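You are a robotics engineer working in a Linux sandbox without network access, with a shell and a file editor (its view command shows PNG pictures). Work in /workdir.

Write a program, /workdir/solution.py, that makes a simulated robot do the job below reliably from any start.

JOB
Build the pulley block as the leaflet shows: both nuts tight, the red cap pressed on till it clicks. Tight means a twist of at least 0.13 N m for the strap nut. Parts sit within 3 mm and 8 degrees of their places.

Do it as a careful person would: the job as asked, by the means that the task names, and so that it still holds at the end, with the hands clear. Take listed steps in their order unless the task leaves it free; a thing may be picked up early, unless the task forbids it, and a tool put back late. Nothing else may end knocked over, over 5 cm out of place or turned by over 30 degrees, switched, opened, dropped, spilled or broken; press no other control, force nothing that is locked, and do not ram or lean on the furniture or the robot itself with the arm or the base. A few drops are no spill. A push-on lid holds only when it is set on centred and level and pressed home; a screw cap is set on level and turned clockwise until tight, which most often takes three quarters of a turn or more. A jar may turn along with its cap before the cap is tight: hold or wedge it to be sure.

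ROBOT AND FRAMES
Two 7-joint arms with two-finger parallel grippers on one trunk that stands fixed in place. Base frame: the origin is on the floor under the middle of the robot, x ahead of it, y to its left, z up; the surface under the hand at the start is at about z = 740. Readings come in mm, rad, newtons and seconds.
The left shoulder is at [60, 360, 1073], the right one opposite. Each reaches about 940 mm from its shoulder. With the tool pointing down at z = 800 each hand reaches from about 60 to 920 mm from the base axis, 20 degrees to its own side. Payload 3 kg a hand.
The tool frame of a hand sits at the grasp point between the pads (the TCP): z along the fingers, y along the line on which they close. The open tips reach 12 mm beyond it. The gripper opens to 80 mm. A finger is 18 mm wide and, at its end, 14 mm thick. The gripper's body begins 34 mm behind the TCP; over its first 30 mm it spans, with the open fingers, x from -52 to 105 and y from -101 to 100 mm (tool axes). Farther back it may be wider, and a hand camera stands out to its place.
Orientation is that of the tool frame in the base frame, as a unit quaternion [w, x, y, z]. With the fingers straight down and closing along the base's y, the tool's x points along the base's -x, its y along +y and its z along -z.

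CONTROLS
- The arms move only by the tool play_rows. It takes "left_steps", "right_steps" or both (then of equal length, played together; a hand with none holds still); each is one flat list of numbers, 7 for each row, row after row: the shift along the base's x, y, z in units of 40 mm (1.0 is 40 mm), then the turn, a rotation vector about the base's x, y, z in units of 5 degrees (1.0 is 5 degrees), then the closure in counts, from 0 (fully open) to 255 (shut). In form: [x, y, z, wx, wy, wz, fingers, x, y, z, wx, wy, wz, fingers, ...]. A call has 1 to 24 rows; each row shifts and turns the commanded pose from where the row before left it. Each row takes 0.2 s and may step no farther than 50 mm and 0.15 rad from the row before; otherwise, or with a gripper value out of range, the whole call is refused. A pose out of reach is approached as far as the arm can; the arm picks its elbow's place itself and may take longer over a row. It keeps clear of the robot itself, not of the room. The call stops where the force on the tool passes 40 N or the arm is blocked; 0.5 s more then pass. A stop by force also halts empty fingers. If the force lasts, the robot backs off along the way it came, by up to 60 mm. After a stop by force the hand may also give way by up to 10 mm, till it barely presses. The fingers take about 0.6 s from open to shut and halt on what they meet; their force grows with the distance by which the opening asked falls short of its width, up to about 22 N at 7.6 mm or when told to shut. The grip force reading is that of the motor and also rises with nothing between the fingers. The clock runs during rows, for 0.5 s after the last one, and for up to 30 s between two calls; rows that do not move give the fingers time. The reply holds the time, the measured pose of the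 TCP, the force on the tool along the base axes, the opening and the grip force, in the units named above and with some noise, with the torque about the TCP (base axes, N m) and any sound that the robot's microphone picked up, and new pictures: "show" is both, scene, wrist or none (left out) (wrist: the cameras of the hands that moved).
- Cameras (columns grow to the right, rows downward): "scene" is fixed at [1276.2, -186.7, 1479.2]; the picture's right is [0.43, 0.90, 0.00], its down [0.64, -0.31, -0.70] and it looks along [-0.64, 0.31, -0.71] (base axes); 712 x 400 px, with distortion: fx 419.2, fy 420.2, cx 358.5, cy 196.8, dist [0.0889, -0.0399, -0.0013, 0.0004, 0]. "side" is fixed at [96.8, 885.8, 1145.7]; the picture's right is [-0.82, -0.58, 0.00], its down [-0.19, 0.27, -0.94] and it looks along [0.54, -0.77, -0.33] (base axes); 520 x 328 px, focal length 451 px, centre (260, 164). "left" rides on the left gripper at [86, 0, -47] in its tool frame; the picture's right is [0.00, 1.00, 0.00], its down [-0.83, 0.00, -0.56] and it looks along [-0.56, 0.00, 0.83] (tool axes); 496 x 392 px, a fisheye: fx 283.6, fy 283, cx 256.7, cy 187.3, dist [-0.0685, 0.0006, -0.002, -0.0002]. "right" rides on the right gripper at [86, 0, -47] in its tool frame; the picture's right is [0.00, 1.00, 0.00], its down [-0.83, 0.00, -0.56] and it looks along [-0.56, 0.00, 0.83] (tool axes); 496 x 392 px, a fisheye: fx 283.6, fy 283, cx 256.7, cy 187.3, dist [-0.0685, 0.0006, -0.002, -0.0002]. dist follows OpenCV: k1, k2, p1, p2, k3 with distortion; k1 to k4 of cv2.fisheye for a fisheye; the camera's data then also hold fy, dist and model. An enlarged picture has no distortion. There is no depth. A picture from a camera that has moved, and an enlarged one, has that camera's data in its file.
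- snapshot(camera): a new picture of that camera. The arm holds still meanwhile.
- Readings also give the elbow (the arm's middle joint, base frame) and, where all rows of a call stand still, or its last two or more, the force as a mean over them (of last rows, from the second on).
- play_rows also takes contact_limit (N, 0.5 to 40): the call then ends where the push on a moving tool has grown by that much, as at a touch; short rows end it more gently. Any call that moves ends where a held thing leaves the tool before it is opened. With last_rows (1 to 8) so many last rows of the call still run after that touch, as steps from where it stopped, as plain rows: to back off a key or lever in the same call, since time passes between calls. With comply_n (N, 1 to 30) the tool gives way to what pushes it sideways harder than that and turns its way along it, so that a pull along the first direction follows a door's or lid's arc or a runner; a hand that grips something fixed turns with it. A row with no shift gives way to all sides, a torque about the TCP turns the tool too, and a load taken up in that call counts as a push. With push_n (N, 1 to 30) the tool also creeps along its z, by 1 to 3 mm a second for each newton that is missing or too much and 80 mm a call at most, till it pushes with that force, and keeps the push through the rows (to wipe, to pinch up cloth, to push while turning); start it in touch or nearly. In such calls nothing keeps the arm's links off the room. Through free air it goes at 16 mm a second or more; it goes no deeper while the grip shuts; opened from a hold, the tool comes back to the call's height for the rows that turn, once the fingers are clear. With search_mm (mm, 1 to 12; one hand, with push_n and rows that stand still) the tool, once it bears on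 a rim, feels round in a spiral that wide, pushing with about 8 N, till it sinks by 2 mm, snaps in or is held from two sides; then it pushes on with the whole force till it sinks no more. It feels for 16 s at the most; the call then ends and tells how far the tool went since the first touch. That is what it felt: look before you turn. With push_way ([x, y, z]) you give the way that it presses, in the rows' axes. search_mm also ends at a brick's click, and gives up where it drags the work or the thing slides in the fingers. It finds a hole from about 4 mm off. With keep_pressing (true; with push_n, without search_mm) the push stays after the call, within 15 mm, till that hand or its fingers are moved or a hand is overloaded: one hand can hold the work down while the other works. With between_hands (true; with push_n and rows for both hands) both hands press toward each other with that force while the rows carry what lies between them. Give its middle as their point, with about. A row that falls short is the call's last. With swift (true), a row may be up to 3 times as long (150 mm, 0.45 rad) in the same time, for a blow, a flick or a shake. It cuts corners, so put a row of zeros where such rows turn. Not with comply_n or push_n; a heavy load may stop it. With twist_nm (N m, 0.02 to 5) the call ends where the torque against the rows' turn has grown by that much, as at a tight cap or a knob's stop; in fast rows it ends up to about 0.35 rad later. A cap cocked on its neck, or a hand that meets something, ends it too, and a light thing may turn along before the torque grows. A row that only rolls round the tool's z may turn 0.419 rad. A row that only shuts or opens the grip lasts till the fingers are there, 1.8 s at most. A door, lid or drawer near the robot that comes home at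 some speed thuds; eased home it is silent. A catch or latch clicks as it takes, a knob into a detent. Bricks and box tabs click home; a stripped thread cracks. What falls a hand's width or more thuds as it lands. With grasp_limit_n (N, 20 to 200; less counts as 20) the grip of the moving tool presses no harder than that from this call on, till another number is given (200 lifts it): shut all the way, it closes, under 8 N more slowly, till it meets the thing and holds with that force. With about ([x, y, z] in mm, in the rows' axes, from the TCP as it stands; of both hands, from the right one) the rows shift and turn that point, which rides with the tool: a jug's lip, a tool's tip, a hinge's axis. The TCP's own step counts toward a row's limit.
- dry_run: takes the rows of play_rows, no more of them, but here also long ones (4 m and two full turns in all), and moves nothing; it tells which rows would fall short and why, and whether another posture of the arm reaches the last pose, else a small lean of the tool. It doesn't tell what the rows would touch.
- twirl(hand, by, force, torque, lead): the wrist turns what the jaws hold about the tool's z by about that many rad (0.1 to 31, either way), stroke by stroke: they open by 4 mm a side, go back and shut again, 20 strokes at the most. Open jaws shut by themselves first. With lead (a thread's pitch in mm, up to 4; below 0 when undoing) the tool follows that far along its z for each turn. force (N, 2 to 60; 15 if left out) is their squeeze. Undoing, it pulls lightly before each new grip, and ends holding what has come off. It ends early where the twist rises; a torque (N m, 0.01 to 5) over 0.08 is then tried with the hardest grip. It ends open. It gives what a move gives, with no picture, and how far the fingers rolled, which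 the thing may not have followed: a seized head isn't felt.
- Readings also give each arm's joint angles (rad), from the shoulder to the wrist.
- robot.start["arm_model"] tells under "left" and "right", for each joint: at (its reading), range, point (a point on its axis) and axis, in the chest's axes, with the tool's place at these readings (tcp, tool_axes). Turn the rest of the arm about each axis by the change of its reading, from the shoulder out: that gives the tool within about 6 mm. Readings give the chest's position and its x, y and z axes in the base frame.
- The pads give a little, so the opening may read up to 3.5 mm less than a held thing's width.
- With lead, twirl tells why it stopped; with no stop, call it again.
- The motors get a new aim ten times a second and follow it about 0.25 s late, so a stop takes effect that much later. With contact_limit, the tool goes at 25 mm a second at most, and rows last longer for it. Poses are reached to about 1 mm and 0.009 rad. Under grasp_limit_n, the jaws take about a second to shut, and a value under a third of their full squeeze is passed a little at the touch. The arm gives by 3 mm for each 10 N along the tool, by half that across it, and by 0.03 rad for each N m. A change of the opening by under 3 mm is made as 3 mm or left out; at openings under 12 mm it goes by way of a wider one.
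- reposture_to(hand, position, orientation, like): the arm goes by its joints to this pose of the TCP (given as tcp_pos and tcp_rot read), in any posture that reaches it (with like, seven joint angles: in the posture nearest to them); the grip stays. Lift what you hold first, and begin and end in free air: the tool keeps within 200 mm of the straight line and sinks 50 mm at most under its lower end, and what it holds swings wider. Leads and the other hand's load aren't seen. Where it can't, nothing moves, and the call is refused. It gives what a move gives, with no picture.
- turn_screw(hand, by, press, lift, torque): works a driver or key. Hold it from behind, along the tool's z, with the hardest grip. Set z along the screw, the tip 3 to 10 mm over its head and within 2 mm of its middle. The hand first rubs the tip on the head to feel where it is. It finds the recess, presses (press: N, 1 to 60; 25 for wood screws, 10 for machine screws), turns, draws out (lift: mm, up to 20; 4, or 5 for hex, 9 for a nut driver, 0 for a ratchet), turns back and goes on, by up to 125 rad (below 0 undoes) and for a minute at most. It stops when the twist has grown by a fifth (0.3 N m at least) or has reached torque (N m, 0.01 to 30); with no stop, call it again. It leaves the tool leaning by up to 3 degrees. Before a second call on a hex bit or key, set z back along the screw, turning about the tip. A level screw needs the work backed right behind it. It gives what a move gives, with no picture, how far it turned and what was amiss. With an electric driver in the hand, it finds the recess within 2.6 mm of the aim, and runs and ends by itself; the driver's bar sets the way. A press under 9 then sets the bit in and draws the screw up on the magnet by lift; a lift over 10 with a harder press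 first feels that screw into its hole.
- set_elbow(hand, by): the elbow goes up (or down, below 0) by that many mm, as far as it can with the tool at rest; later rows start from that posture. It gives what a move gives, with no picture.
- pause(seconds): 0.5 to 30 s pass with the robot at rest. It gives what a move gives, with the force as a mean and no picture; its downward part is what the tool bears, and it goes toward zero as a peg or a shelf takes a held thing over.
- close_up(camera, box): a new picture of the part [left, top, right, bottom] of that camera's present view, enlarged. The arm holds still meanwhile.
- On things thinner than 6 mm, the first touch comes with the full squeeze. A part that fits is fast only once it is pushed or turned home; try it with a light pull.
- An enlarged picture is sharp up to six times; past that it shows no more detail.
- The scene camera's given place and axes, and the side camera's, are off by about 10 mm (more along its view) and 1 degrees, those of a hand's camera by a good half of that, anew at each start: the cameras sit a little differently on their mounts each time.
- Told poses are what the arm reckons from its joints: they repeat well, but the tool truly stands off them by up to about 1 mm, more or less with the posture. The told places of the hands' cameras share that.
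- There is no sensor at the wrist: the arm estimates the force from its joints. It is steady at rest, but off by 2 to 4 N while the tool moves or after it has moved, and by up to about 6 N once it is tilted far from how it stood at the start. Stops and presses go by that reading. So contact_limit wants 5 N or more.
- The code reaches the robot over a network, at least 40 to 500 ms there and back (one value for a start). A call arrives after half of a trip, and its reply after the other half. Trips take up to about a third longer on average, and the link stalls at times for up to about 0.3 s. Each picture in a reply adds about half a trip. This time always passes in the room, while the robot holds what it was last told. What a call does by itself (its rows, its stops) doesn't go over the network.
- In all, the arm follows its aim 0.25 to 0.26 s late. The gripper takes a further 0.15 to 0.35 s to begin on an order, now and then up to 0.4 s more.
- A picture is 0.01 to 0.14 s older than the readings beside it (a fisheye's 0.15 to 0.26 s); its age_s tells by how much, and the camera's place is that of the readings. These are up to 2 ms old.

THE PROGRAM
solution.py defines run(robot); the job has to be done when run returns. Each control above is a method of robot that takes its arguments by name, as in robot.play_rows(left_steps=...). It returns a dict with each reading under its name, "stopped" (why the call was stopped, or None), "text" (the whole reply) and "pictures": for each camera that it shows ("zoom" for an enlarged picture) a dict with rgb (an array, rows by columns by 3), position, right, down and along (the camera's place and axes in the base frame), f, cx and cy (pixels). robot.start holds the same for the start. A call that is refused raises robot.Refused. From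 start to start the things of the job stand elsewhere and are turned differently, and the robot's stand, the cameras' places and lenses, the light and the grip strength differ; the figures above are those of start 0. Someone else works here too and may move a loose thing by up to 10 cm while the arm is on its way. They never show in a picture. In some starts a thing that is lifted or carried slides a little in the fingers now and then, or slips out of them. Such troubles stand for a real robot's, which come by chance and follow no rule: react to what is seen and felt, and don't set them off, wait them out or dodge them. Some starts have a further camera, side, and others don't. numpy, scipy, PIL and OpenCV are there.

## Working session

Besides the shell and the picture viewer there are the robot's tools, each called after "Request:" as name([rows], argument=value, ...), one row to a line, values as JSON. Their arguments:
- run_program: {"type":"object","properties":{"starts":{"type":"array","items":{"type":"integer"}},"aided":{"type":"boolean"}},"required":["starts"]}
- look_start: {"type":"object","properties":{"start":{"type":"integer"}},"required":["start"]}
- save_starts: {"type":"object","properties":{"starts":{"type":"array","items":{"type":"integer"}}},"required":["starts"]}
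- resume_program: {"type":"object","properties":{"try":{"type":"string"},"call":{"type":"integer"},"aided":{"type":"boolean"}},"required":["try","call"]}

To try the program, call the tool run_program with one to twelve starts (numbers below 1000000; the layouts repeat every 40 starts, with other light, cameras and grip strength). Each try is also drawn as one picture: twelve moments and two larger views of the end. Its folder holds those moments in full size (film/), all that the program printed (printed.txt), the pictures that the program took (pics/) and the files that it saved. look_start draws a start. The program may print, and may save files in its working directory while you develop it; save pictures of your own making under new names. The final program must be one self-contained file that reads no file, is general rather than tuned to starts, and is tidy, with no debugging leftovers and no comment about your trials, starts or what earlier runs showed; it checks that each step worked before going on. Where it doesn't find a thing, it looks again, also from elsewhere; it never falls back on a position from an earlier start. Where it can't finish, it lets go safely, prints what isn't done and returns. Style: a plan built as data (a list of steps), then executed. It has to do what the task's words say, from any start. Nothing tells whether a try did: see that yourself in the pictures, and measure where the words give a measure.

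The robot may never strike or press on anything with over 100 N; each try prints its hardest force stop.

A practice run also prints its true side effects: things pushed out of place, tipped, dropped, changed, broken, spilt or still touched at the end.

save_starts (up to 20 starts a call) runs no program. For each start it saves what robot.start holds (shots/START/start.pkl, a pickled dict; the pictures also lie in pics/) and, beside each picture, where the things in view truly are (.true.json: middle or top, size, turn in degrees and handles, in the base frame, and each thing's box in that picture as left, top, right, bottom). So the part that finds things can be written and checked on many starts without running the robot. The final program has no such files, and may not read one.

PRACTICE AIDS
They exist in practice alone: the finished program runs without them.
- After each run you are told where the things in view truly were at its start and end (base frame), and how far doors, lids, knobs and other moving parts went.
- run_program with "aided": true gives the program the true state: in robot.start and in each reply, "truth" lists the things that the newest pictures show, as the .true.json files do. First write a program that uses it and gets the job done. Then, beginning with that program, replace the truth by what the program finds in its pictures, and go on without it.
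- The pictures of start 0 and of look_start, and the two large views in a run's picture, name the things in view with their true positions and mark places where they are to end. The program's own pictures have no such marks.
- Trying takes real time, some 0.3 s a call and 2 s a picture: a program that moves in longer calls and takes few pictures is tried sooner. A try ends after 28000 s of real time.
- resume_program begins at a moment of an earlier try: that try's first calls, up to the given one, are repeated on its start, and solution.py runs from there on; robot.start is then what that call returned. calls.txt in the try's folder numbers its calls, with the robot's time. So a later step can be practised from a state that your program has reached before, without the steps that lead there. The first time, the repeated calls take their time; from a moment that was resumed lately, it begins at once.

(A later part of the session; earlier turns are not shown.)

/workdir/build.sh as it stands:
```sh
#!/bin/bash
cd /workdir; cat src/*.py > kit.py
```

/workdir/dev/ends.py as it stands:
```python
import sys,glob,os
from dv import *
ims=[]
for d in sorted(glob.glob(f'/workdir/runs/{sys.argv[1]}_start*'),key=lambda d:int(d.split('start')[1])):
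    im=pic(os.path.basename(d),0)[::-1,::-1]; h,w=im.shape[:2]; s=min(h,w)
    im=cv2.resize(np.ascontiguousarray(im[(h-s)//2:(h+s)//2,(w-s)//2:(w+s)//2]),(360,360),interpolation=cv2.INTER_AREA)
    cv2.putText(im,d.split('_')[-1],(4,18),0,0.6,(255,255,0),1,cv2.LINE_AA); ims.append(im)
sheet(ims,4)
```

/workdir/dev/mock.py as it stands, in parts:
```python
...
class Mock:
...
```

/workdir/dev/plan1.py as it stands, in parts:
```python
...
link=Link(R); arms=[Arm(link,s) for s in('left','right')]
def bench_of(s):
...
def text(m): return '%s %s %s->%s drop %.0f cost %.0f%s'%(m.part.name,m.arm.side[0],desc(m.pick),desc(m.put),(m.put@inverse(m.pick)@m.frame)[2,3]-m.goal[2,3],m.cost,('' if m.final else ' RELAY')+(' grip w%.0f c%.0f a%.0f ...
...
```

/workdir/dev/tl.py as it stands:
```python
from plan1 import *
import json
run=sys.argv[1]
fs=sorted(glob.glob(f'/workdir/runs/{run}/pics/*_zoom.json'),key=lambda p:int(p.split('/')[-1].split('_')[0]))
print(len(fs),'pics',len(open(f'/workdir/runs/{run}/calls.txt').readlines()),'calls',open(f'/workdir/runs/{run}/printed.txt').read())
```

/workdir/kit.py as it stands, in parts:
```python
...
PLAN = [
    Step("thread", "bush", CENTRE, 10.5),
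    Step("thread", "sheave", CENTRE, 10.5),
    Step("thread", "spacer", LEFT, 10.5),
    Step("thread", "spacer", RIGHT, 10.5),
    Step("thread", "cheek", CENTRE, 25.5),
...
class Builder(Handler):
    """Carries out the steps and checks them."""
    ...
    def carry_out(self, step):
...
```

```bash
cd /workdir && cat > dev/mock2.py <<'EOF'
from mock import *
class C(B):
    def examine(s,*a): return 0.58
    def survey(s,*a): print('   survey')
    def shove(s,p):
        r=super().shove(p); print('   shove',p.part.name,r); return r
    def take(s,m):
        if m.part.name not in s.seen:
            if m.part.failures>=4: s.seen.add(m.part.name)
            else:
                s.link.robot.hold=0; print('  ',text(m)); return Builder.take(s,m)
        return super().take(m)
b=C(Mock()); b.seen=set(); b.bench=bench_of(int(sys.argv[1]))
for step in PLAN:
    try: b.carry_out(step)
    except Trouble as e: print('TROUBLE',PLAN.index(step),e); b.bench.built.append(step)
EOF
time timeout 560 ./py dev/mock2.py 1 2>&1 | cut -c1-130 | tail -90
```

```text
   bush r (614 122 763 y59 p0 r0)->(664 -50 812 y75 p0 r0) drop 39 cost 4 sh 1.2 st 654
   bush l (512 60 763 y-105 p0 r0)->(665 -50 812 y-75 p0 r0) drop 39 cost 4 sh 1.2 st 466
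   bush l (526 118 763 y-45 p0 r0)->(665 -50 812 y-75 p0 r0) drop 39 cost 4 sh 1.2 st 449
   bush r (512 60 763 y59 p0 r0)->(665 -50 812 y75 p0 r0) drop 39 cost 4 sh 1.2 st 539
   shove bush True
   bush r (526 118 763 y120 p0 r0)->(665 -50 812 y75 p0 r0) drop 39 cost 4 sh 1.2 st 588
   shove bush True
TROUBLE 0 the bush could not be fitted
   sheave l (683 369 754 y-45 p0 r0)->(665 -50 813 y-75 p0 r0) drop 40 cost 4 sh 1.2 st 547
   sheave l (530 350 754 y-45 p0 r0)->(665 -49 813 y-75 p0 r0) drop 40 cost 4 sh 1.2 st 398
   sheave l (645 222 763 y-59 p0 r0)->(664 -49 813 y-75 p0 r0) drop 40 cost 4 sh 1.2 st 523
   sheave l (645 222 763 y-30 p0 r0)->(665 -50 813 y-75 p0 r0) drop 40 cost 4 sh 1.2 st 523
   survey
   sheave l (530 350 754 y-75 p0 r0)->(665 -50 813 y-75 p0 r0) drop 40 cost 4 sh 1.2 st 398
   survey
   sheave l (683 369 754 y-15 p0 r0)->(665 -50 813 y-75 p0 r0) drop 40 cost 4 sh 1.2 st 547
   survey
   sheave l (683 369 754 y-75 p0 r0)->(664 -50 813 y-75 p0 r0) drop 40 cost 4 sh 1.2 st 547
   sheave l (645 222 763 y-90 p0 r0)->(665 -50 813 y-75 p0 r0) drop 40 cost 4 sh 1.2 st 523
   sheave l (645 222 763 y0 p0 r0)->(665 -50 813 y-75 p0 r0) drop 40 cost 5 sh 1.2 st 523
   shove sheave True
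   sheave l (530 350 754 y-105 p0 r0)->(665 -50 813 y-75 p0 r0) drop 40 cost 5 sh 1.2 st 398
   sheave l (683 369 754 y15 p0 r0)->(665 -50 813 y-75 p0 r0) drop 40 cost 5 sh 1.2 st 547
   shove sheave True
   spacer l (526 248 763 y-59 p0 r0)->(664 -5 812 y-75 p0 r0) drop 38 cost 4 sh 1.2 st 405
   spacer l (774 201 763 y-59 p0 r0)->(665 -5 812 y-75 p0 r0) drop 38 cost 4 sh 1.2 st 652
   spacer l (730 260 763 y-59 p0 r0)->(664 -5 812 y-75 p0 r0) drop 38 cost 4 sh 1.2 st 598
   spacer r (526 248 763 y105 p0 r0)->(665 -6 812 y75 p0 r0) drop 38 cost 4 sh 1.2 st 686
   survey
   spacer r (526 248 763 y75 p0 r0)->(665 -6 812 y75 p0 r0) drop 38 cost 4 sh 1.2 st 686
   spacer l (730 260 763 y-30 p0 r0)->(665 -5 812 y-75 p0 r0) drop 38 cost 4 sh 1.2 st 598
   survey
   spacer l (751 323 754 y-75 p0 r0)->(665 -6 812 y-75 p0 r0) drop 38 cost 4 sh 1.2 st 614
   spacer l (774 201 763 y-30 p0 r0)->(665 -5 812 y-75 p0 r0) drop 38 cost 4 sh 1.2 st 652
   survey
   spacer l (526 248 763 y-30 p0 r0)->(665 -5 812 y-75 p0 r0) drop 38 cost 4 sh 1.2 st 405
   shove spacer True
   cheek r (560 -318 767 y90 p0 r0)->(665 -50 813 y90 p0 r0) drop 28 cost 3 sh 1.0 st 425
   cheek r (665 -318 767 y90 p0 r0)->(665 -50 813 y90 p0 r0) drop 28 cost 3 sh 1.0 st 527
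   cheek r (770 -318 767 y90 p0 r0)->(665 -50 813 y90 p0 r0) drop 28 cost 3 sh 1.0 st 631
   cheek r (770 -318 767 y-89 p0 r0)->(665 -50 813 y90 p0 r0) drop 28 cost 7 sh 1.0 st 631
   survey
   cheek r (665 -318 767 y-89 p0 r0)->(665 -50 813 y90 p0 r0) drop 28 cost 7 sh 1.0 st 527
   survey
   cheek r (560 -318 767 y-89 p0 r0)->(665 -50 813 y90 p0 r0) drop 28 cost 7 sh 1.0 st 425
   survey
   cheek r (560 -318 767 y90 p0 r0)->(665 -50 813 y90 p0 r0) drop 28 cost 9 sh 1.0 st 425
   cheek r (665 -318 767 y90 p0 r0)->(665 -50 813 y90 p0 r0) drop 28 cost 9 sh 1.0 st 527
   cheek r (770 -318 767 y90 p0 r0)->(665 -50 813 y90 p0 r0) drop 28 cost 9 sh 1.0 st 631
   cheek r (770 -318 767 y-89 p0 r0)->(665 -50 813 y90 p0 r0) drop 28 cost 13 sh 1.0 st 631
   shove cheek True
   small eye r (828 -183 766 y-18 p14 r-10)->(668 -9 811 y-45 p12 r0) drop 15 cost 22 sh 1.2 st 688
   small eye r (824 -182 767 y146 p-29 r9)->(664 -6 810 y120 p-24 r0) drop 11 cost 25 sh 1.0 st 671
   survey
   small eye r (828 -183 766 y-18 p14 r-10)->(668 -9 811 y-45 p12 r0) drop 15 cost 28 sh 1.2 st 688
   small eye r (824 -182 767 y146 p-29 r9)->(664 -6 810 y120 p-24 r0) drop 11 cost 31 sh 1.0 st 671
   shove small eye True
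   large eye r (576 -184 766 y-70 p-1 r-1)->(665 -93 811 y90 p-6 r0) drop 13 cost 9 sh 1.0 st 472
   large eye l (576 -184 766 y109 p1 r1)->(665 -93 811 y-90 p6 r0) drop 13 cost 11 sh 1.0 st 676
   survey
   large eye l (575 -183 767 y-100 p4 r1)->(665 -93 812 y59 p0 r0) drop 12 cost 13 sh 0.8 st 657
   large eye r (578 -186 766 y-40 p-2 r-3)->(663 -90 811 y120 p-6 r0) drop 14 cost 14 sh 1.0 st 484
   shove large eye True
   shove strap True
   strap l (775 63 770 y-89 p0 r0)->(665 -30 838 y-90 p0 r0) drop 0 cost 3 sh 0.9 st 693
   shove strap True
   nut r (761 -221 768 y44 p-1 r1)->(665 -6 848 y75 p0 r0) drop -0 cost 0 sh 1.0 st 642
   nut r (632 -220 768 y44 p-1 r1)->(665 -5 848 y75 p0 r0) drop 0 cost 0 sh 1.0 st 517
   nut r (761 -221 768 y14 p-2 r0)->(665 -5 848 y75 p0 r0) drop -0 cost 0 sh 1.0 st 642
   survey
   nut r (632 -220 768 y74 p0 r2)->(665 -5 848 y75 p0 r0) drop 0 cost 1 sh 1.0 st 517
   survey
   nut r (632 -220 768 y14 p-2 r0)->(665 -5 848 y75 p0 r0) drop 0 cost 1 sh 1.0 st 517
   nut r (761 -221 768 y74 p0 r2)->(665 -5 848 y75 p0 r0) drop -0 cost 1 sh 1.0 st 642
   nut r (632 -220 768 y105 p0 r2)->(665 -6 848 y75 p0 r0) drop 0 cost 1 sh 1.0 st 517
   shove nut True
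   nut r (761 -221 768 y105 p0 r2)->(665 -6 848 y75 p0 r0) drop -0 cost 1 sh 1.0 st 642
   shove nut True
   washer r (520 -16 762 y0 p-1 r0)->(664 -50 842 y75 p0 r0) drop 0 cost 4 sh 0.8 st 500
   washer r (520 -16 762 y29 p0 r0)->(664 -50 842 y75 p0 r0) drop -0 cost 5 sh 0.7 st 500
   survey
   washer l (520 -16 762 y-29 p0 r0)->(664 -49 842 y-75 p0 r0) drop -0 cost 5 sh 0.7 st 520
   washer l (520 -16 762 y-150 p0 r0)->(664 -50 842 y-75 p0 r0) drop 0 cost 5 sh 0.7 st 520
   shove washer True
   cap l (838 25 756 y1 p20 r0)->(545 192 765 y-90 p18 r0) drop -0 cost 59 RELAY sh 1.0 st 715
   cap l (838 25 756 y1 p20 r0)->(545 192 765 y-90 p18 r0) drop -0 cost 65 RELAY sh 1.0 st 715
   survey
   cap l (836 25 755 y-178 p-38 r0)->(548 190 765 y0 p-29 r0) drop 0 cost 66 RELAY sh 1.0 st 687
   cap l (838 25 756 y1 p20 r0)->(545 192 765 y-90 p18 r0) drop -0 cost 71 RELAY sh 1.0 st 715
   shove cap True
real	2m49.381s
user	5m2.862s
sys	0m27.412s
```

```bash
cd /workdir && ./build.sh && cp kit.py solution.py && python3 -c "import ast;ast.parse(open('solution.py').read())" && ls runs | sed 's/.*start//' | sort -nu | tr '\n' ' '
```

```text
0 1 2 3 4 5 6 8 9 11 12 16 22 23 26 30 31 32 33 36 40 41 42 43 44 45 46 47 48 50 52 53 54 55 56 57 58 59 60 61 62 63 64 65 66 67 68 69 70 71 72 73 74 75 76 77 78 79 90 92 94 120 121 122 123 124 125 126 127 128 129 131 133 
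```

Request:
run_program(starts=[161,162,175,176,177,178,179,180,181,183,184,185])

```text
start 161: the program ran to its end; ended at 1534 s after 609 calls; force stops 0; side effects: none; picture: runs/042_start161/film.png
truly, at the start (base frame, mm): bronze bush middle [512.0, 60.0, 756.0], turned -79.0 degrees; white sheave middle [645.0, 222.0, 756.0], turned 72.0 degrees; black spacer middle [774.0, 201.0, 756.0], turned -30.0 degrees; black spacer middle [730.0, 260.0, 756.0], turned 28.0 degrees; teak cheek middle [560.0, -318.0, 760.0], turned -90.0 degrees; bronze bush middle [614.0, 122.0, 756.0], turned 26.0 degrees; white sheave middle [683.0, 370.0, 747.0], turned 74.0 degrees; small becket eye middle [818.0, -171.0, 755.0], turned 115.0 degrees; large head eye middle [569.0, -165.0, 755.0], turned 107.0 degrees; teak cheek middle [665.0, -318.0, 760.0], turned -90.0 degrees; bronze bush middle [526.0, 118.0, 756.0], turned -89.0 degrees; white sheave middle [529.0, 350.0, 747.0], turned 180.0 degrees; black spacer middle [751.0, 323.0, 747.0], turned 93.0 degrees; black spacer middle [526.0, 248.0, 756.0], turned 150.0 degrees; teak cheek middle [770.0, -318.0, 760.0], turned -90.0 degrees; steel strap middle [775.0, -50.0, 759.0], turned -90.0 degrees
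truly, at the end (base frame, mm): bronze bush middle [664.0, -49.0, 789.0], turned -94.0 degrees; white sheave middle [665.0, -49.0, 811.0], turned 62.0 degrees; black spacer middle [664.0, -93.0, 767.0], turned -64.0 degrees; black spacer middle [665.0, -6.0, 811.0], turned 12.0 degrees; teak cheek middle [665.0, -50.0, 778.0], turned -90.0 degrees; bronze bush middle [664.0, -49.0, 811.0], turned 17.0 degrees; white sheave middle [664.0, -48.0, 767.0], turned 45.0 degrees; small becket eye middle [665.0, 9.0, 789.0], turned 89.0 degrees; large head eye middle [665.0, -114.0, 789.0], turned -89.0 degrees; teak cheek middle [665.0, -49.0, 822.0], turned -90.0 degrees; bronze bush middle [664.0, -49.0, 767.0], turned -102.0 degrees; white sheave middle [664.0, -49.0, 789.0], turned 154.0 degrees; black spacer middle [664.0, -93.0, 811.0], turned 93.0 degrees; black spacer middle [665.0, -5.0, 767.0], turned 128.0 degrees; teak cheek middle [664.0, -49.0, 800.0], turned -91.0 degrees; steel strap middle [665.0, -49.0, 828.0], turned -90.0 degrees
The pulley block is built.

start 162: the program ran to its end; ended at 1269 s after 552 calls; force stops 0; side effects: none; picture: runs/042_start162/film.png
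truly, at the start (base frame, mm): bronze bush middle [473.0, 42.0, 756.0], turned -54.0 degrees; white sheave middle [667.0, 394.0, 747.0], turned -36.0 degrees; black spacer middle [555.0, 300.0, 756.0], turned 98.0 degrees; black spacer middle [512.0, 311.0, 756.0], turned -88.0 degrees; teak cheek middle [510.0, -268.0, 760.0], turned -90.0 degrees; bronze bush middle [763.0, 168.0, 756.0], turned -93.0 degrees; white sheave middle [596.0, 228.0, 756.0], turned 84.0 degrees; small becket eye middle [492.0, -10.0, 755.0], turned -145.0 degrees; large head eye middle [493.0, -80.0, 755.0], turned 21.0 degrees; teak cheek middle [615.0, -268.0, 760.0], turned -90.0 degrees; bronze bush middle [466.0, 110.0, 756.0], turned 127.0 degrees; white sheave middle [733.0, 260.0, 756.0], turned 82.0 degrees; black spacer middle [502.0, 235.0, 756.0], turned -92.0 degrees; black spacer middle [671.0, 294.0, 756.0], turned -128.0 degrees; teak cheek middle [720.0, -268.0, 760.0], turned -90.0 degrees; steel strap middle [725.0, 0.0, 759.0], turned -90.0 degrees
truly, at the end (base frame, mm): bronze bush middle [616.0, 0.0, 767.0], turned -70.0 degrees; white sheave middle [615.0, -1.0, 811.0], turned -51.0 degrees; black spacer middle [616.0, -44.0, 811.0], turned 68.0 degrees; black spacer middle [616.0, 43.0, 811.0], turned -118.0 degrees; teak cheek middle [616.0, 0.0, 778.0], turned -90.0 degrees; bronze bush middle [615.0, -1.0, 811.0], turned -141.0 degrees; white sheave middle [615.0, -1.0, 789.0], turned 83.0 degrees; small becket eye middle [616.0, 59.0, 789.0], turned 89.0 degrees; large head eye middle [616.0, -66.0, 789.0], turned -89.0 degrees; teak cheek middle [616.0, -1.0, 800.0], turned -90.0 degrees; bronze bush middle [616.0, -1.0, 789.0], turned 132.0 degrees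; white sheave middle [616.0, 0.0, 767.0], turned 65.0 degrees; black spacer middle [616.0, 43.0, 767.0], turned -97.0 degrees; black spacer middle [616.0, -44.0, 767.0], turned -158.0 degrees; teak cheek middle [616.0, 0.0, 822.0], turned -90.0 degrees; steel strap middle [616.0, 0.0, 828.0], turned -90.0 degrees
The pulley block is built.

start 175: the program ran to its end; ended at 1205 s after 532 calls; force stops 0; side effects: none; picture: runs/042_start175/film.png
truly, at the start (base frame, mm): bronze bush middle [670.0, 55.0, 756.0], turned -138.0 degrees; white sheave middle [609.0, 205.0, 756.0], turned 2.0 degrees; black spacer middle [844.0, 132.0, 756.0], turned -158.0 degrees; black spacer middle [571.0, 147.0, 756.0], turned 0.0 degrees; teak cheek middle [610.0, -318.0, 760.0], turned -90.0 degrees; bronze bush middle [858.0, 78.0, 756.0], turned -142.0 degrees; white sheave middle [716.0, 294.0, 756.0], turned 151.0 degrees; small becket eye middle [616.0, -12.0, 755.0], turned 8.0 degrees; large head eye middle [593.0, -115.0, 755.0], turned 161.0 degrees; teak cheek middle [715.0, -318.0, 760.0], turned -90.0 degrees; bronze bush middle [694.0, 100.0, 756.0], turned 4.0 degrees; white sheave middle [844.0, 223.0, 756.0], turned 14.0 degrees; black spacer middle [656.0, 133.0, 756.0], turned 149.0 degrees; black spacer middle [609.0, 339.0, 747.0], turned 146.0 degrees; teak cheek middle [820.0, -318.0, 760.0], turned -90.0 degrees; steel strap middle [825.0, -50.0, 759.0], turned -90.0 degrees
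truly, at the end (base frame, mm): bronze bush middle [716.0, -51.0, 789.0], turned -152.0 degrees; white sheave middle [716.0, -51.0, 767.0], turned -13.0 degrees; black spacer middle [716.0, -95.0, 811.0], turned 172.0 degrees; black spacer middle [716.0, -7.0, 767.0], turned -15.0 degrees; teak cheek middle [716.0, -51.0, 778.0], turned -90.0 degrees; bronze bush middle [716.0, -51.0, 811.0], turned 159.0 degrees; white sheave middle [717.0, -51.0, 789.0], turned 121.0 degrees; small becket eye middle [716.0, 8.0, 789.0], turned 91.0 degrees; large head eye middle [716.0, -116.0, 789.0], turned -89.0 degrees; teak cheek middle [716.0, -52.0, 800.0], turned -90.0 degrees; bronze bush middle [716.0, -51.0, 767.0], turned -9.0 degrees; white sheave middle [716.0, -51.0, 811.0], turned -17.0 degrees; black spacer middle [716.0, -96.0, 767.0], turned 149.0 degrees; black spacer middle [715.0, -8.0, 811.0], turned 116.0 degrees; teak cheek middle [716.0, -51.0, 822.0], turned -90.0 degrees; steel strap middle [716.0, -51.0, 828.0], turned 89.0 degrees
The pulley block is built.

start 176: the program ran to its end; ended at 1280 s after 544 calls; force stops 0; side effects: none; picture: runs/042_start176/film.png
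truly, at the start (base frame, mm): bronze bush middle [665.0, 219.0, 756.0], turned 6.0 degrees; white sheave middle [486.0, 416.0, 756.0], turned -155.0 degrees; black spacer middle [647.0, 389.0, 756.0], turned 163.0 degrees; black spacer middle [514.0, 518.0, 747.0], turned -17.0 degrees; teak cheek middle [510.0, -168.0, 760.0], turned -90.0 degrees; bronze bush middle [566.0, 249.0, 756.0], turned -139.0 degrees; white sheave middle [571.0, 364.0, 756.0], turned -96.0 degrees; small becket eye middle [490.0, 32.0, 755.0], turned -150.0 degrees; large head eye middle [527.0, -59.0, 755.0], turned 144.0 degrees; teak cheek middle [615.0, -168.0, 760.0], turned -90.0 degrees; bronze bush middle [441.0, 197.0, 747.0], turned -89.0 degrees; white sheave middle [715.0, 390.0, 756.0], turned -90.0 degrees; black spacer middle [701.0, 446.0, 756.0], turned 98.0 degrees; black spacer middle [508.0, 333.0, 756.0], turned -7.0 degrees; teak cheek middle [720.0, -168.0, 760.0], turned -90.0 degrees; steel strap middle [725.0, 100.0, 759.0], turned -90.0 degrees
truly, at the end (base frame, mm): bronze bush middle [615.0, 100.0, 789.0], turned -68.0 degrees; white sheave middle [614.0, 100.0, 789.0], turned 176.0 degrees; black spacer middle [614.0, 143.0, 767.0], turned 137.0 degrees; black spacer middle [614.0, 143.0, 811.0], turned -63.0 degrees; teak cheek middle [615.0, 100.0, 800.0], turned -90.0 degrees; bronze bush middle [615.0, 100.0, 767.0], turned -144.0 degrees; white sheave middle [615.0, 100.0, 767.0], turned -122.0 degrees; small becket eye middle [615.0, 159.0, 789.0], turned 90.0 degrees; large head eye middle [616.0, 35.0, 789.0], turned -88.0 degrees; teak cheek middle [615.0, 100.0, 778.0], turned -90.0 degrees; bronze bush middle [614.0, 100.0, 811.0],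 turned -168.0 degrees; white sheave middle [615.0, 100.0, 811.0], turned -119.0 degrees; black spacer middle [615.0, 56.0, 811.0], turned 31.0 degrees; black spacer middle [615.0, 56.0, 767.0], turned -38.0 degrees; teak cheek middle [615.0, 100.0, 822.0], turned -90.0 degrees; steel strap middle [614.0, 100.0, 828.0], turned -89.0 degrees
The pulley block is built.

start 177: the program ran to its end; ended at 1328 s after 569 calls; force stops 0; side effects: none; picture: runs/042_start177/film.png
truly, at the start (base frame, mm): bronze bush middle [515.0, 17.0, 756.0], turned 88.0 degrees; white sheave middle [623.0, 300.0, 756.0], turned 91.0 degrees; black spacer middle [568.0, 347.0, 756.0], turned -5.0 degrees; black spacer middle [521.0, 268.0, 756.0], turned -24.0 degrees; teak cheek middle [560.0, -218.0, 760.0], turned -90.0 degrees; bronze bush middle [792.0, 225.0, 756.0], turned -17.0 degrees; white sheave middle [651.0, 413.0, 753.0], turned 119.0 degrees; small becket eye middle [732.0, 95.0, 755.0], turned -91.0 degrees; large head eye middle [614.0, -101.0, 756.0], turned 38.0 degrees; teak cheek middle [665.0, -218.0, 760.0], turned -90.0 degrees; bronze bush middle [506.0, 178.0, 756.0], turned -162.0 degrees; white sheave middle [781.0, 407.0, 754.0], turned -142.0 degrees; black spacer middle [689.0, 305.0, 756.0], turned 124.0 degrees; black spacer middle [766.0, 265.0, 756.0], turned 147.0 degrees; teak cheek middle [770.0, -218.0, 760.0], turned -90.0 degrees; steel strap middle [775.0, 50.0, 759.0], turned -90.0 degrees
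truly, at the end (base frame, mm): bronze bush middle [665.0, 50.0, 789.0], turned 79.0 degrees; white sheave middle [665.0, 50.0, 767.0], turned 59.0 degrees; black spacer middle [665.0, 93.0, 767.0], turned -35.0 degrees; black spacer middle [664.0, 6.0, 767.0], turned -33.0 degrees; teak cheek middle [664.0, 50.0, 778.0], turned -90.0 degrees; bronze bush middle [665.0, 50.0, 811.0], turned -50.0 degrees; white sheave middle [665.0, 49.0, 789.0], turned 137.0 degrees; small becket eye middle [665.0, 109.0, 789.0], turned 89.0 degrees; large head eye middle [664.0, -15.0, 789.0], turned -91.0 degrees; teak cheek middle [665.0, 50.0, 800.0], turned -90.0 degrees; bronze bush middle [665.0, 50.0, 767.0], turned -170.0 degrees; white sheave middle [666.0, 50.0, 811.0], turned -127.0 degrees; black spacer middle [665.0, 93.0, 811.0], turned 66.0 degrees; black spacer middle [665.0, 5.0, 811.0], turned 162.0 degrees; teak cheek middle [665.0, 50.0, 822.0], turned -90.0 degrees; steel strap middle [665.0, 50.0, 828.0], turned -90.0 degrees
The pulley block is built.

start 178: the program ran to its end; ended at 1379 s after 637 calls; force stops 0; side effects: none; picture: runs/042_start178/film.png
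truly, at the start (base frame, mm): bronze bush middle [566.0, 120.0, 756.0], turned 17.0 degrees; white sheave middle [515.0, 240.0, 756.0], turned -90.0 degrees; black spacer middle [671.0, 229.0, 756.0], turned 179.0 degrees; black spacer middle [662.0, 153.0, 756.0], turned 55.0 degrees; teak cheek middle [510.0, -318.0, 760.0], turned -90.0 degrees; bronze bush middle [460.0, 92.0, 756.0], turned -74.0 degrees; white sheave middle [627.0, 369.0, 747.0], turned 55.0 degrees; small becket eye middle [602.0, -162.0, 755.0], turned 133.0 degrees; large head eye middle [754.0, -186.0, 755.0], turned -146.0 degrees; teak cheek middle [615.0, -318.0, 760.0], turned -90.0 degrees; bronze bush middle [469.0, 35.0, 756.0], turned -144.0 degrees; white sheave middle [611.0, 247.0, 756.0], turned 122.0 degrees; black spacer middle [521.0, 294.0, 756.0], turned -116.0 degrees; black spacer middle [492.0, 178.0, 756.0], turned -82.0 degrees; teak cheek middle [720.0, -318.0, 760.0], turned -90.0 degrees; steel strap middle [725.0, -50.0, 759.0], turned -90.0 degrees
truly, at the end (base frame, mm): bronze bush middle [614.0, -50.0, 789.0], turned 9.0 degrees; white sheave middle [614.0, -50.0, 767.0], turned -106.0 degrees; black spacer middle [614.0, -5.0, 767.0], turned 168.0 degrees; black spacer middle [615.0, -93.0, 811.0], turned -5.0 degrees; teak cheek middle [614.0, -50.0, 778.0], turned -91.0 degrees; bronze bush middle [614.0, -49.0, 811.0], turned -82.0 degrees; white sheave middle [614.0, -50.0, 789.0], turned 25.0 degrees; small becket eye middle [615.0, 10.0, 789.0], turned 89.0 degrees; large head eye middle [614.0, -114.0, 789.0], turned -92.0 degrees; teak cheek middle [614.0, -49.0, 800.0], turned -90.0 degrees; bronze bush middle [614.0, -50.0, 767.0], turned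 -155.0 degrees; white sheave middle [614.0, -49.0, 811.0], turned 106.0 degrees; black spacer middle [615.0, -5.0, 811.0], turned -132.0 degrees; black spacer middle [614.0, -94.0, 767.0], turned -96.0 degrees; teak cheek middle [615.0, -49.0, 822.0], turned -90.0 degrees; steel strap middle [614.0, -49.0, 828.0], turned -90.0 degrees
The pulley block is built.

start 179: the program ran to its end; ended at 1579 s after 613 calls; force stops 0; side effects: none; picture: runs/042_start179/film.png
truly, at the start (base frame, mm): bronze bush middle [457.0, 206.0, 756.0], turned 172.0 degrees; white sheave middle [529.0, 328.0, 756.0], turned -141.0 degrees; black spacer middle [706.0, 287.0, 756.0], turned -158.0 degrees; black spacer middle [613.0, 487.0, 747.0], turned 124.0 degrees; teak cheek middle [510.0, -168.0, 760.0], turned -90.0 degrees; bronze bush middle [573.0, 254.0, 756.0], turned 13.0 degrees; white sheave middle [713.0, 498.0, 747.0], turned -177.0 degrees; small becket eye middle [540.0, 164.0, 755.0], turned -37.0 degrees; large head eye middle [516.0, 77.0, 755.0], turned -69.0 degrees; teak cheek middle [615.0, -168.0, 760.0], turned -90.0 degrees; bronze bush middle [490.0, 261.0, 756.0], turned 172.0 degrees; white sheave middle [646.0, 369.0, 756.0], turned -130.0 degrees; black spacer middle [495.0, 474.0, 747.0], turned 4.0 degrees; black spacer middle [751.0, 337.0, 756.0], turned 21.0 degrees; teak cheek middle [720.0, -168.0, 760.0], turned -90.0 degrees; steel strap middle [725.0, 100.0, 759.0], turned -90.0 degrees
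truly, at the end (base frame, mm): bronze bush middle [616.0, 99.0, 811.0], turned 157.0 degrees; white sheave middle [616.0, 100.0, 789.0], turned -158.0 degrees; black spacer middle [615.0, 143.0, 811.0], turned 172.0 degrees; black spacer middle [616.0, 56.0, 767.0], turned 70.0 degrees; teak cheek middle [615.0, 100.0, 800.0], turned -90.0 degrees; bronze bush middle [616.0, 100.0, 789.0], turned -9.0 degrees; white sheave middle [616.0, 99.0, 811.0], turned 153.0 degrees; small becket eye middle [615.0, 159.0, 789.0], turned 91.0 degrees; large head eye middle [615.0, 34.0, 789.0], turned -91.0 degrees; teak cheek middle [616.0, 100.0, 778.0], turned -90.0 degrees; bronze bush middle [616.0, 99.0, 767.0], turned 156.0 degrees; white sheave middle [616.0, 99.0, 767.0], turned -163.0 degrees; black spacer middle [616.0, 56.0, 811.0], turned 3.0 degrees; black spacer middle [615.0, 143.0, 767.0], turned 6.0 degrees; teak cheek middle [615.0, 100.0, 822.0], turned -90.0 degrees; steel strap middle [615.0, 100.0, 828.0], turned -90.0 degrees
The pulley block is built.

start 180: the program ran to its end; ended at 1298 s after 549 calls; force stops 0; side effects: none; picture: runs/042_start180/film.png
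truly, at the start (base frame, mm): bronze bush middle [792.0, 166.0, 756.0], turned 110.0 degrees; white sheave middle [642.0, 362.0, 753.0], turned -53.0 degrees; black spacer middle [758.0, 209.0, 756.0], turned 121.0 degrees; black spacer middle [734.0, 406.0, 747.0], turned -56.0 degrees; teak cheek middle [560.0, -268.0, 760.0], turned -90.0 degrees; bronze bush middle [791.0, 110.0, 756.0], turned -74.0 degrees; white sheave middle [593.0, 208.0, 756.0], turned 49.0 degrees; small becket eye middle [775.0, -117.0, 755.0], turned -21.0 degrees; large head eye middle [560.0, 37.0, 755.0], turned 124.0 degrees; teak cheek middle [665.0, -268.0, 760.0], turned -90.0 degrees; bronze bush middle [663.0, 158.0, 756.0], turned 79.0 degrees; white sheave middle [800.0, 287.0, 756.0], turned -71.0 degrees; black spacer middle [675.0, 227.0, 756.0], turned -171.0 degrees; black spacer middle [521.0, 408.0, 747.0], turned -112.0 degrees; teak cheek middle [770.0, -268.0, 760.0], turned -90.0 degrees; steel strap middle [775.0, 0.0, 759.0], turned -90.0 degrees
truly, at the end (base frame, mm): bronze bush middle [666.0, -1.0, 789.0], turned 84.0 degrees; white sheave middle [666.0, 0.0, 811.0], turned -39.0 degrees; black spacer middle [666.0, -44.0, 811.0], turned 173.0 degrees; black spacer middle [666.0, -44.0, 767.0], turned -87.0 degrees; teak cheek middle [666.0, -1.0, 778.0], turned -90.0 degrees; bronze bush middle [666.0, 0.0, 811.0], turned -100.0 degrees; white sheave middle [666.0, -1.0, 789.0], turned 4.0 degrees; small becket eye middle [665.0, 59.0, 789.0], turned 91.0 degrees; large head eye middle [667.0, -65.0, 789.0], turned -88.0 degrees; teak cheek middle [666.0, 0.0, 800.0], turned -90.0 degrees; bronze bush middle [666.0, 0.0, 767.0], turned 65.0 degrees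; white sheave middle [666.0, -1.0, 767.0], turned -102.0 degrees; black spacer middle [666.0, 44.0, 767.0], turned 171.0 degrees; black spacer middle [666.0, 44.0, 811.0], turned -142.0 degrees; teak cheek middle [666.0, 0.0, 822.0], turned -90.0 degrees; steel strap middle [666.0, 0.0, 828.0], turned -90.0 degrees
The pulley block is built.

start 181: the program ran to its end; ended at 1653 s after 636 calls; force stops 0; side effects: none; picture: runs/042_start181/film.png
truly, at the start (base frame, mm): bronze bush middle [618.0, 151.0, 756.0], turned 89.0 degrees; white sheave middle [525.0, 349.0, 756.0], turned 80.0 degrees; black spacer middle [595.0, 401.0, 747.0], turned -73.0 degrees; black spacer middle [674.0, 309.0, 756.0], turned -113.0 degrees; teak cheek middle [560.0, -268.0, 760.0], turned -90.0 degrees; bronze bush middle [512.0, -51.0, 756.0], turned -97.0 degrees; white sheave middle [795.0, 413.0, 747.0], turned -80.0 degrees; small becket eye middle [545.0, 16.0, 755.0], turned -70.0 degrees; large head eye middle [633.0, -156.0, 756.0], turned 114.0 degrees; teak cheek middle [665.0, -268.0, 760.0], turned -90.0 degrees; bronze bush middle [791.0, 160.0, 756.0], turned -117.0 degrees; white sheave middle [667.0, 408.0, 747.0], turned -89.0 degrees; black spacer middle [623.0, 227.0, 756.0], turned 149.0 degrees; black spacer middle [707.0, 244.0, 756.0], turned 86.0 degrees; teak cheek middle [770.0, -268.0, 760.0], turned -90.0 degrees; steel strap middle [775.0, 0.0, 759.0], turned -90.0 degrees
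truly, at the end (base frame, mm): bronze bush middle [664.0, 0.0, 767.0], turned 75.0 degrees; white sheave middle [664.0, 0.0, 767.0], turned 51.0 degrees; black spacer middle [664.0, -44.0, 767.0], turned -103.0 degrees; black spacer middle [664.0, 44.0, 811.0], turned -143.0 degrees; teak cheek middle [664.0, 0.0, 778.0], turned -89.0 degrees; bronze bush middle [665.0, 0.0, 789.0], turned -82.0 degrees; white sheave middle [664.0, 0.0, 789.0], turned -115.0 degrees; small becket eye middle [664.0, 59.0, 789.0], turned 91.0 degrees; large head eye middle [663.0, -65.0, 789.0], turned -93.0 degrees; teak cheek middle [664.0, 1.0, 800.0], turned -89.0 degrees; bronze bush middle [664.0, 0.0, 811.0], turned -144.0 degrees; white sheave middle [664.0, 1.0, 811.0], turned -119.0 degrees; black spacer middle [664.0, 44.0, 767.0], turned 133.0 degrees; black spacer middle [665.0, -44.0, 811.0], turned 71.0 degrees; teak cheek middle [664.0, 1.0, 822.0], turned -90.0 degrees; steel strap middle [664.0, 1.0, 828.0], turned -90.0 degrees
The pulley block is built.

start 183: the program ran to its end; ended at 1371 s after 617 calls; force stops 0; side effects: none; picture: runs/042_start183/film.png
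truly, at the start (base frame, mm): bronze bush middle [454.0, 46.0, 756.0], turned -116.0 degrees; white sheave middle [451.0, 224.0, 756.0], turned 118.0 degrees; black spacer middle [417.0, 334.0, 747.0], turned -160.0 degrees; black spacer middle [492.0, 326.0, 748.0], turned 170.0 degrees; teak cheek middle [460.0, -318.0, 760.0], turned -90.0 degrees; bronze bush middle [409.0, -71.0, 756.0], turned 64.0 degrees; white sheave middle [552.0, 135.0, 756.0], turned -146.0 degrees; small becket eye middle [443.0, -124.0, 755.0], turned -59.0 degrees; large head eye middle [452.0, -7.0, 755.0], turned -12.0 degrees; teak cheek middle [565.0, -318.0, 760.0], turned -90.0 degrees; bronze bush middle [429.0, 109.0, 756.0], turned -41.0 degrees; white sheave middle [697.0, 314.0, 753.0], turned -34.0 degrees; black spacer middle [639.0, 187.0, 756.0], turned 132.0 degrees; black spacer middle [635.0, 249.0, 756.0], turned 15.0 degrees; teak cheek middle [670.0, -318.0, 760.0], turned -90.0 degrees; steel strap middle [675.0, -50.0, 759.0], turned -90.0 degrees
truly, at the end (base frame, mm): bronze bush middle [564.0, -50.0, 767.0], turned -129.0 degrees; white sheave middle [564.0, -50.0, 767.0], turned 88.0 degrees; black spacer middle [564.0, -7.0, 811.0], turned 171.0 degrees; black spacer middle [564.0, -94.0, 811.0], turned -98.0 degrees; teak cheek middle [564.0, -50.0, 778.0], turned -90.0 degrees; bronze bush middle [564.0, -50.0, 789.0], turned 49.0 degrees; white sheave middle [564.0, -50.0, 789.0], turned -124.0 degrees; small becket eye middle [564.0, 9.0, 789.0], turned 90.0 degrees; large head eye middle [564.0, -116.0, 789.0], turned -89.0 degrees; teak cheek middle [564.0, -50.0, 800.0], turned -90.0 degrees; bronze bush middle [564.0, -50.0, 811.0],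 turned -57.0 degrees; white sheave middle [564.0, -50.0, 811.0], turned -37.0 degrees; black spacer middle [564.0, -6.0, 767.0], turned 136.0 degrees; black spacer middle [564.0, -95.0, 767.0], turned -10.0 degrees; teak cheek middle [564.0, -50.0, 822.0], turned -91.0 degrees; steel strap middle [564.0, -50.0, 828.0], turned -90.0 degrees
The pulley block is built.

start 184: the program ran to its end; ended at 1282 s after 553 calls; force stops 0; side effects: none; picture: runs/042_start184/film.png
truly, at the start (base frame, mm): bronze bush middle [550.0, 254.0, 756.0], turned -136.0 degrees; white sheave middle [788.0, 386.0, 756.0], turned 129.0 degrees; black spacer middle [548.0, 502.0, 747.0], turned -138.0 degrees; black spacer middle [518.0, 301.0, 756.0], turned 163.0 degrees; teak cheek middle [560.0, -168.0, 760.0], turned -90.0 degrees; bronze bush middle [640.0, 232.0, 756.0], turned 56.0 degrees; white sheave middle [785.0, 494.0, 747.0], turned -34.0 degrees; small becket eye middle [527.0, 178.0, 755.0], turned -148.0 degrees; large head eye middle [622.0, -21.0, 756.0], turned 0.0 degrees; teak cheek middle [665.0, -168.0, 760.0], turned -90.0 degrees; bronze bush middle [515.0, 124.0, 756.0], turned 180.0 degrees; white sheave middle [638.0, 511.0, 747.0], turned 25.0 degrees; black spacer middle [587.0, 325.0, 756.0], turned -1.0 degrees; black spacer middle [643.0, 349.0, 756.0], turned -175.0 degrees; teak cheek middle [770.0, -168.0, 760.0], turned -90.0 degrees; steel strap middle [775.0, 100.0, 759.0], turned -90.0 degrees
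truly, at the end (base frame, mm): bronze bush middle [665.0, 99.0, 789.0], turned -160.0 degrees; white sheave middle [665.0, 99.0, 789.0], turned 92.0 degrees; black spacer middle [665.0, 56.0, 767.0], turned 177.0 degrees; black spacer middle [664.0, 56.0, 811.0], turned 131.0 degrees; teak cheek middle [665.0, 100.0, 778.0], turned -90.0 degrees; bronze bush middle [665.0, 100.0, 811.0], turned 34.0 degrees; white sheave middle [665.0, 100.0, 811.0], turned -21.0 degrees; small becket eye middle [664.0, 159.0, 789.0], turned 92.0 degrees; large head eye middle [665.0, 35.0, 789.0], turned -90.0 degrees; teak cheek middle [665.0, 100.0, 800.0], turned -89.0 degrees; bronze bush middle [665.0, 99.0, 767.0], turned 168.0 degrees; white sheave middle [665.0, 100.0, 767.0], turned -19.0 degrees; black spacer middle [665.0, 143.0, 811.0], turned -32.0 degrees; black spacer middle [665.0, 144.0, 767.0], turned 165.0 degrees; teak cheek middle [665.0, 100.0, 822.0], turned -90.0 degrees; steel strap middle [665.0, 100.0, 828.0], turned -90.0 degrees
The pulley block is built.

start 185: the program ran to its end; ended at 1376 s after 622 calls; force stops 0; side effects: none; picture: runs/042_start185/film.png
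truly, at the start (base frame, mm): bronze bush middle [513.0, -126.0, 756.0], turned 86.0 degrees; white sheave middle [565.0, 260.0, 756.0], turned -33.0 degrees; black spacer middle [785.0, 224.0, 756.0], turned 67.0 degrees; black spacer middle [664.0, 408.0, 747.0], turned 128.0 degrees; teak cheek middle [560.0, -268.0, 760.0], turned -90.0 degrees; bronze bush middle [599.0, 156.0, 756.0], turned -156.0 degrees; white sheave middle [533.0, 362.0, 753.0], turned -121.0 degrees; small becket eye middle [561.0, 20.0, 755.0], turned -87.0 degrees; large head eye middle [588.0, -128.0, 755.0], turned 55.0 degrees; teak cheek middle [665.0, -268.0, 760.0], turned -90.0 degrees; bronze bush middle [649.0, 148.0, 756.0], turned 134.0 degrees; white sheave middle [771.0, 336.0, 756.0], turned -154.0 degrees; black spacer middle [516.0, 185.0, 756.0], turned -136.0 degrees; black spacer middle [583.0, 199.0, 756.0], turned 91.0 degrees; teak cheek middle [770.0, -268.0, 760.0], turned -90.0 degrees; steel strap middle [775.0, 0.0, 759.0], turned -90.0 degrees
truly, at the end (base frame, mm): bronze bush middle [664.0, 0.0, 811.0], turned 145.0 degrees; white sheave middle [664.0, 0.0, 789.0], turned -49.0 degrees; black spacer middle [665.0, 44.0, 767.0], turned 52.0 degrees; black spacer middle [664.0, 44.0, 811.0], turned 97.0 degrees; teak cheek middle [665.0, 0.0, 778.0], turned -90.0 degrees; bronze bush middle [664.0, 0.0, 767.0], turned -170.0 degrees; white sheave middle [664.0, 0.0, 811.0], turned -107.0 degrees; small becket eye middle [665.0, 60.0, 789.0], turned 90.0 degrees; large head eye middle [664.0, -65.0, 789.0], turned -91.0 degrees; teak cheek middle [665.0, 0.0, 800.0], turned -90.0 degrees; bronze bush middle [664.0, 0.0, 789.0], turned 125.0 degrees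; white sheave middle [664.0, 0.0, 767.0], turned 173.0 degrees; black spacer middle [665.0, -44.0, 767.0], turned -154.0 degrees; black spacer middle [664.0, -44.0, 811.0], turned 36.0 degrees; teak cheek middle [664.0, 0.0, 822.0], turned -90.0 degrees; steel strap middle [665.0, 0.0, 828.0], turned -90.0 degrees
The pulley block is built.
```

```bash
cd /workdir && cp solution.py dev/safe_042.py && cp -r src src_v30 && ./py dev/ends.py 042; for r in runs/042_*; do echo -n "$r "; ./py dev/tl.py $(basename $r) | head -1; grep -c twirl $r/calls.txt; done
```

```text
runs/042_start161 165 pics 609 calls The pulley block is built.
8
runs/042_start162 159 pics 552 calls The pulley block is built.
8
runs/042_start175 148 pics 532 calls The pulley block is built.
8
runs/042_start176 150 pics 544 calls The pulley block is built.
9
runs/042_start177 162 pics 569 calls The pulley block is built.
8
runs/042_start178 161 pics 637 calls The pulley block is built.
9
runs/042_start179 160 pics 613 calls The pulley block is built.
10
runs/042_start180 150 pics 549 calls The pulley block is built.
8
runs/042_start181 170 pics 636 calls The pulley block is built.
8
runs/042_start183 159 pics 617 calls The pulley block is built.
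8
runs/042_start184 152 pics 553 calls The pulley block is built.
9
runs/042_start185 161 pics 622 calls The pulley block is built.
8
```

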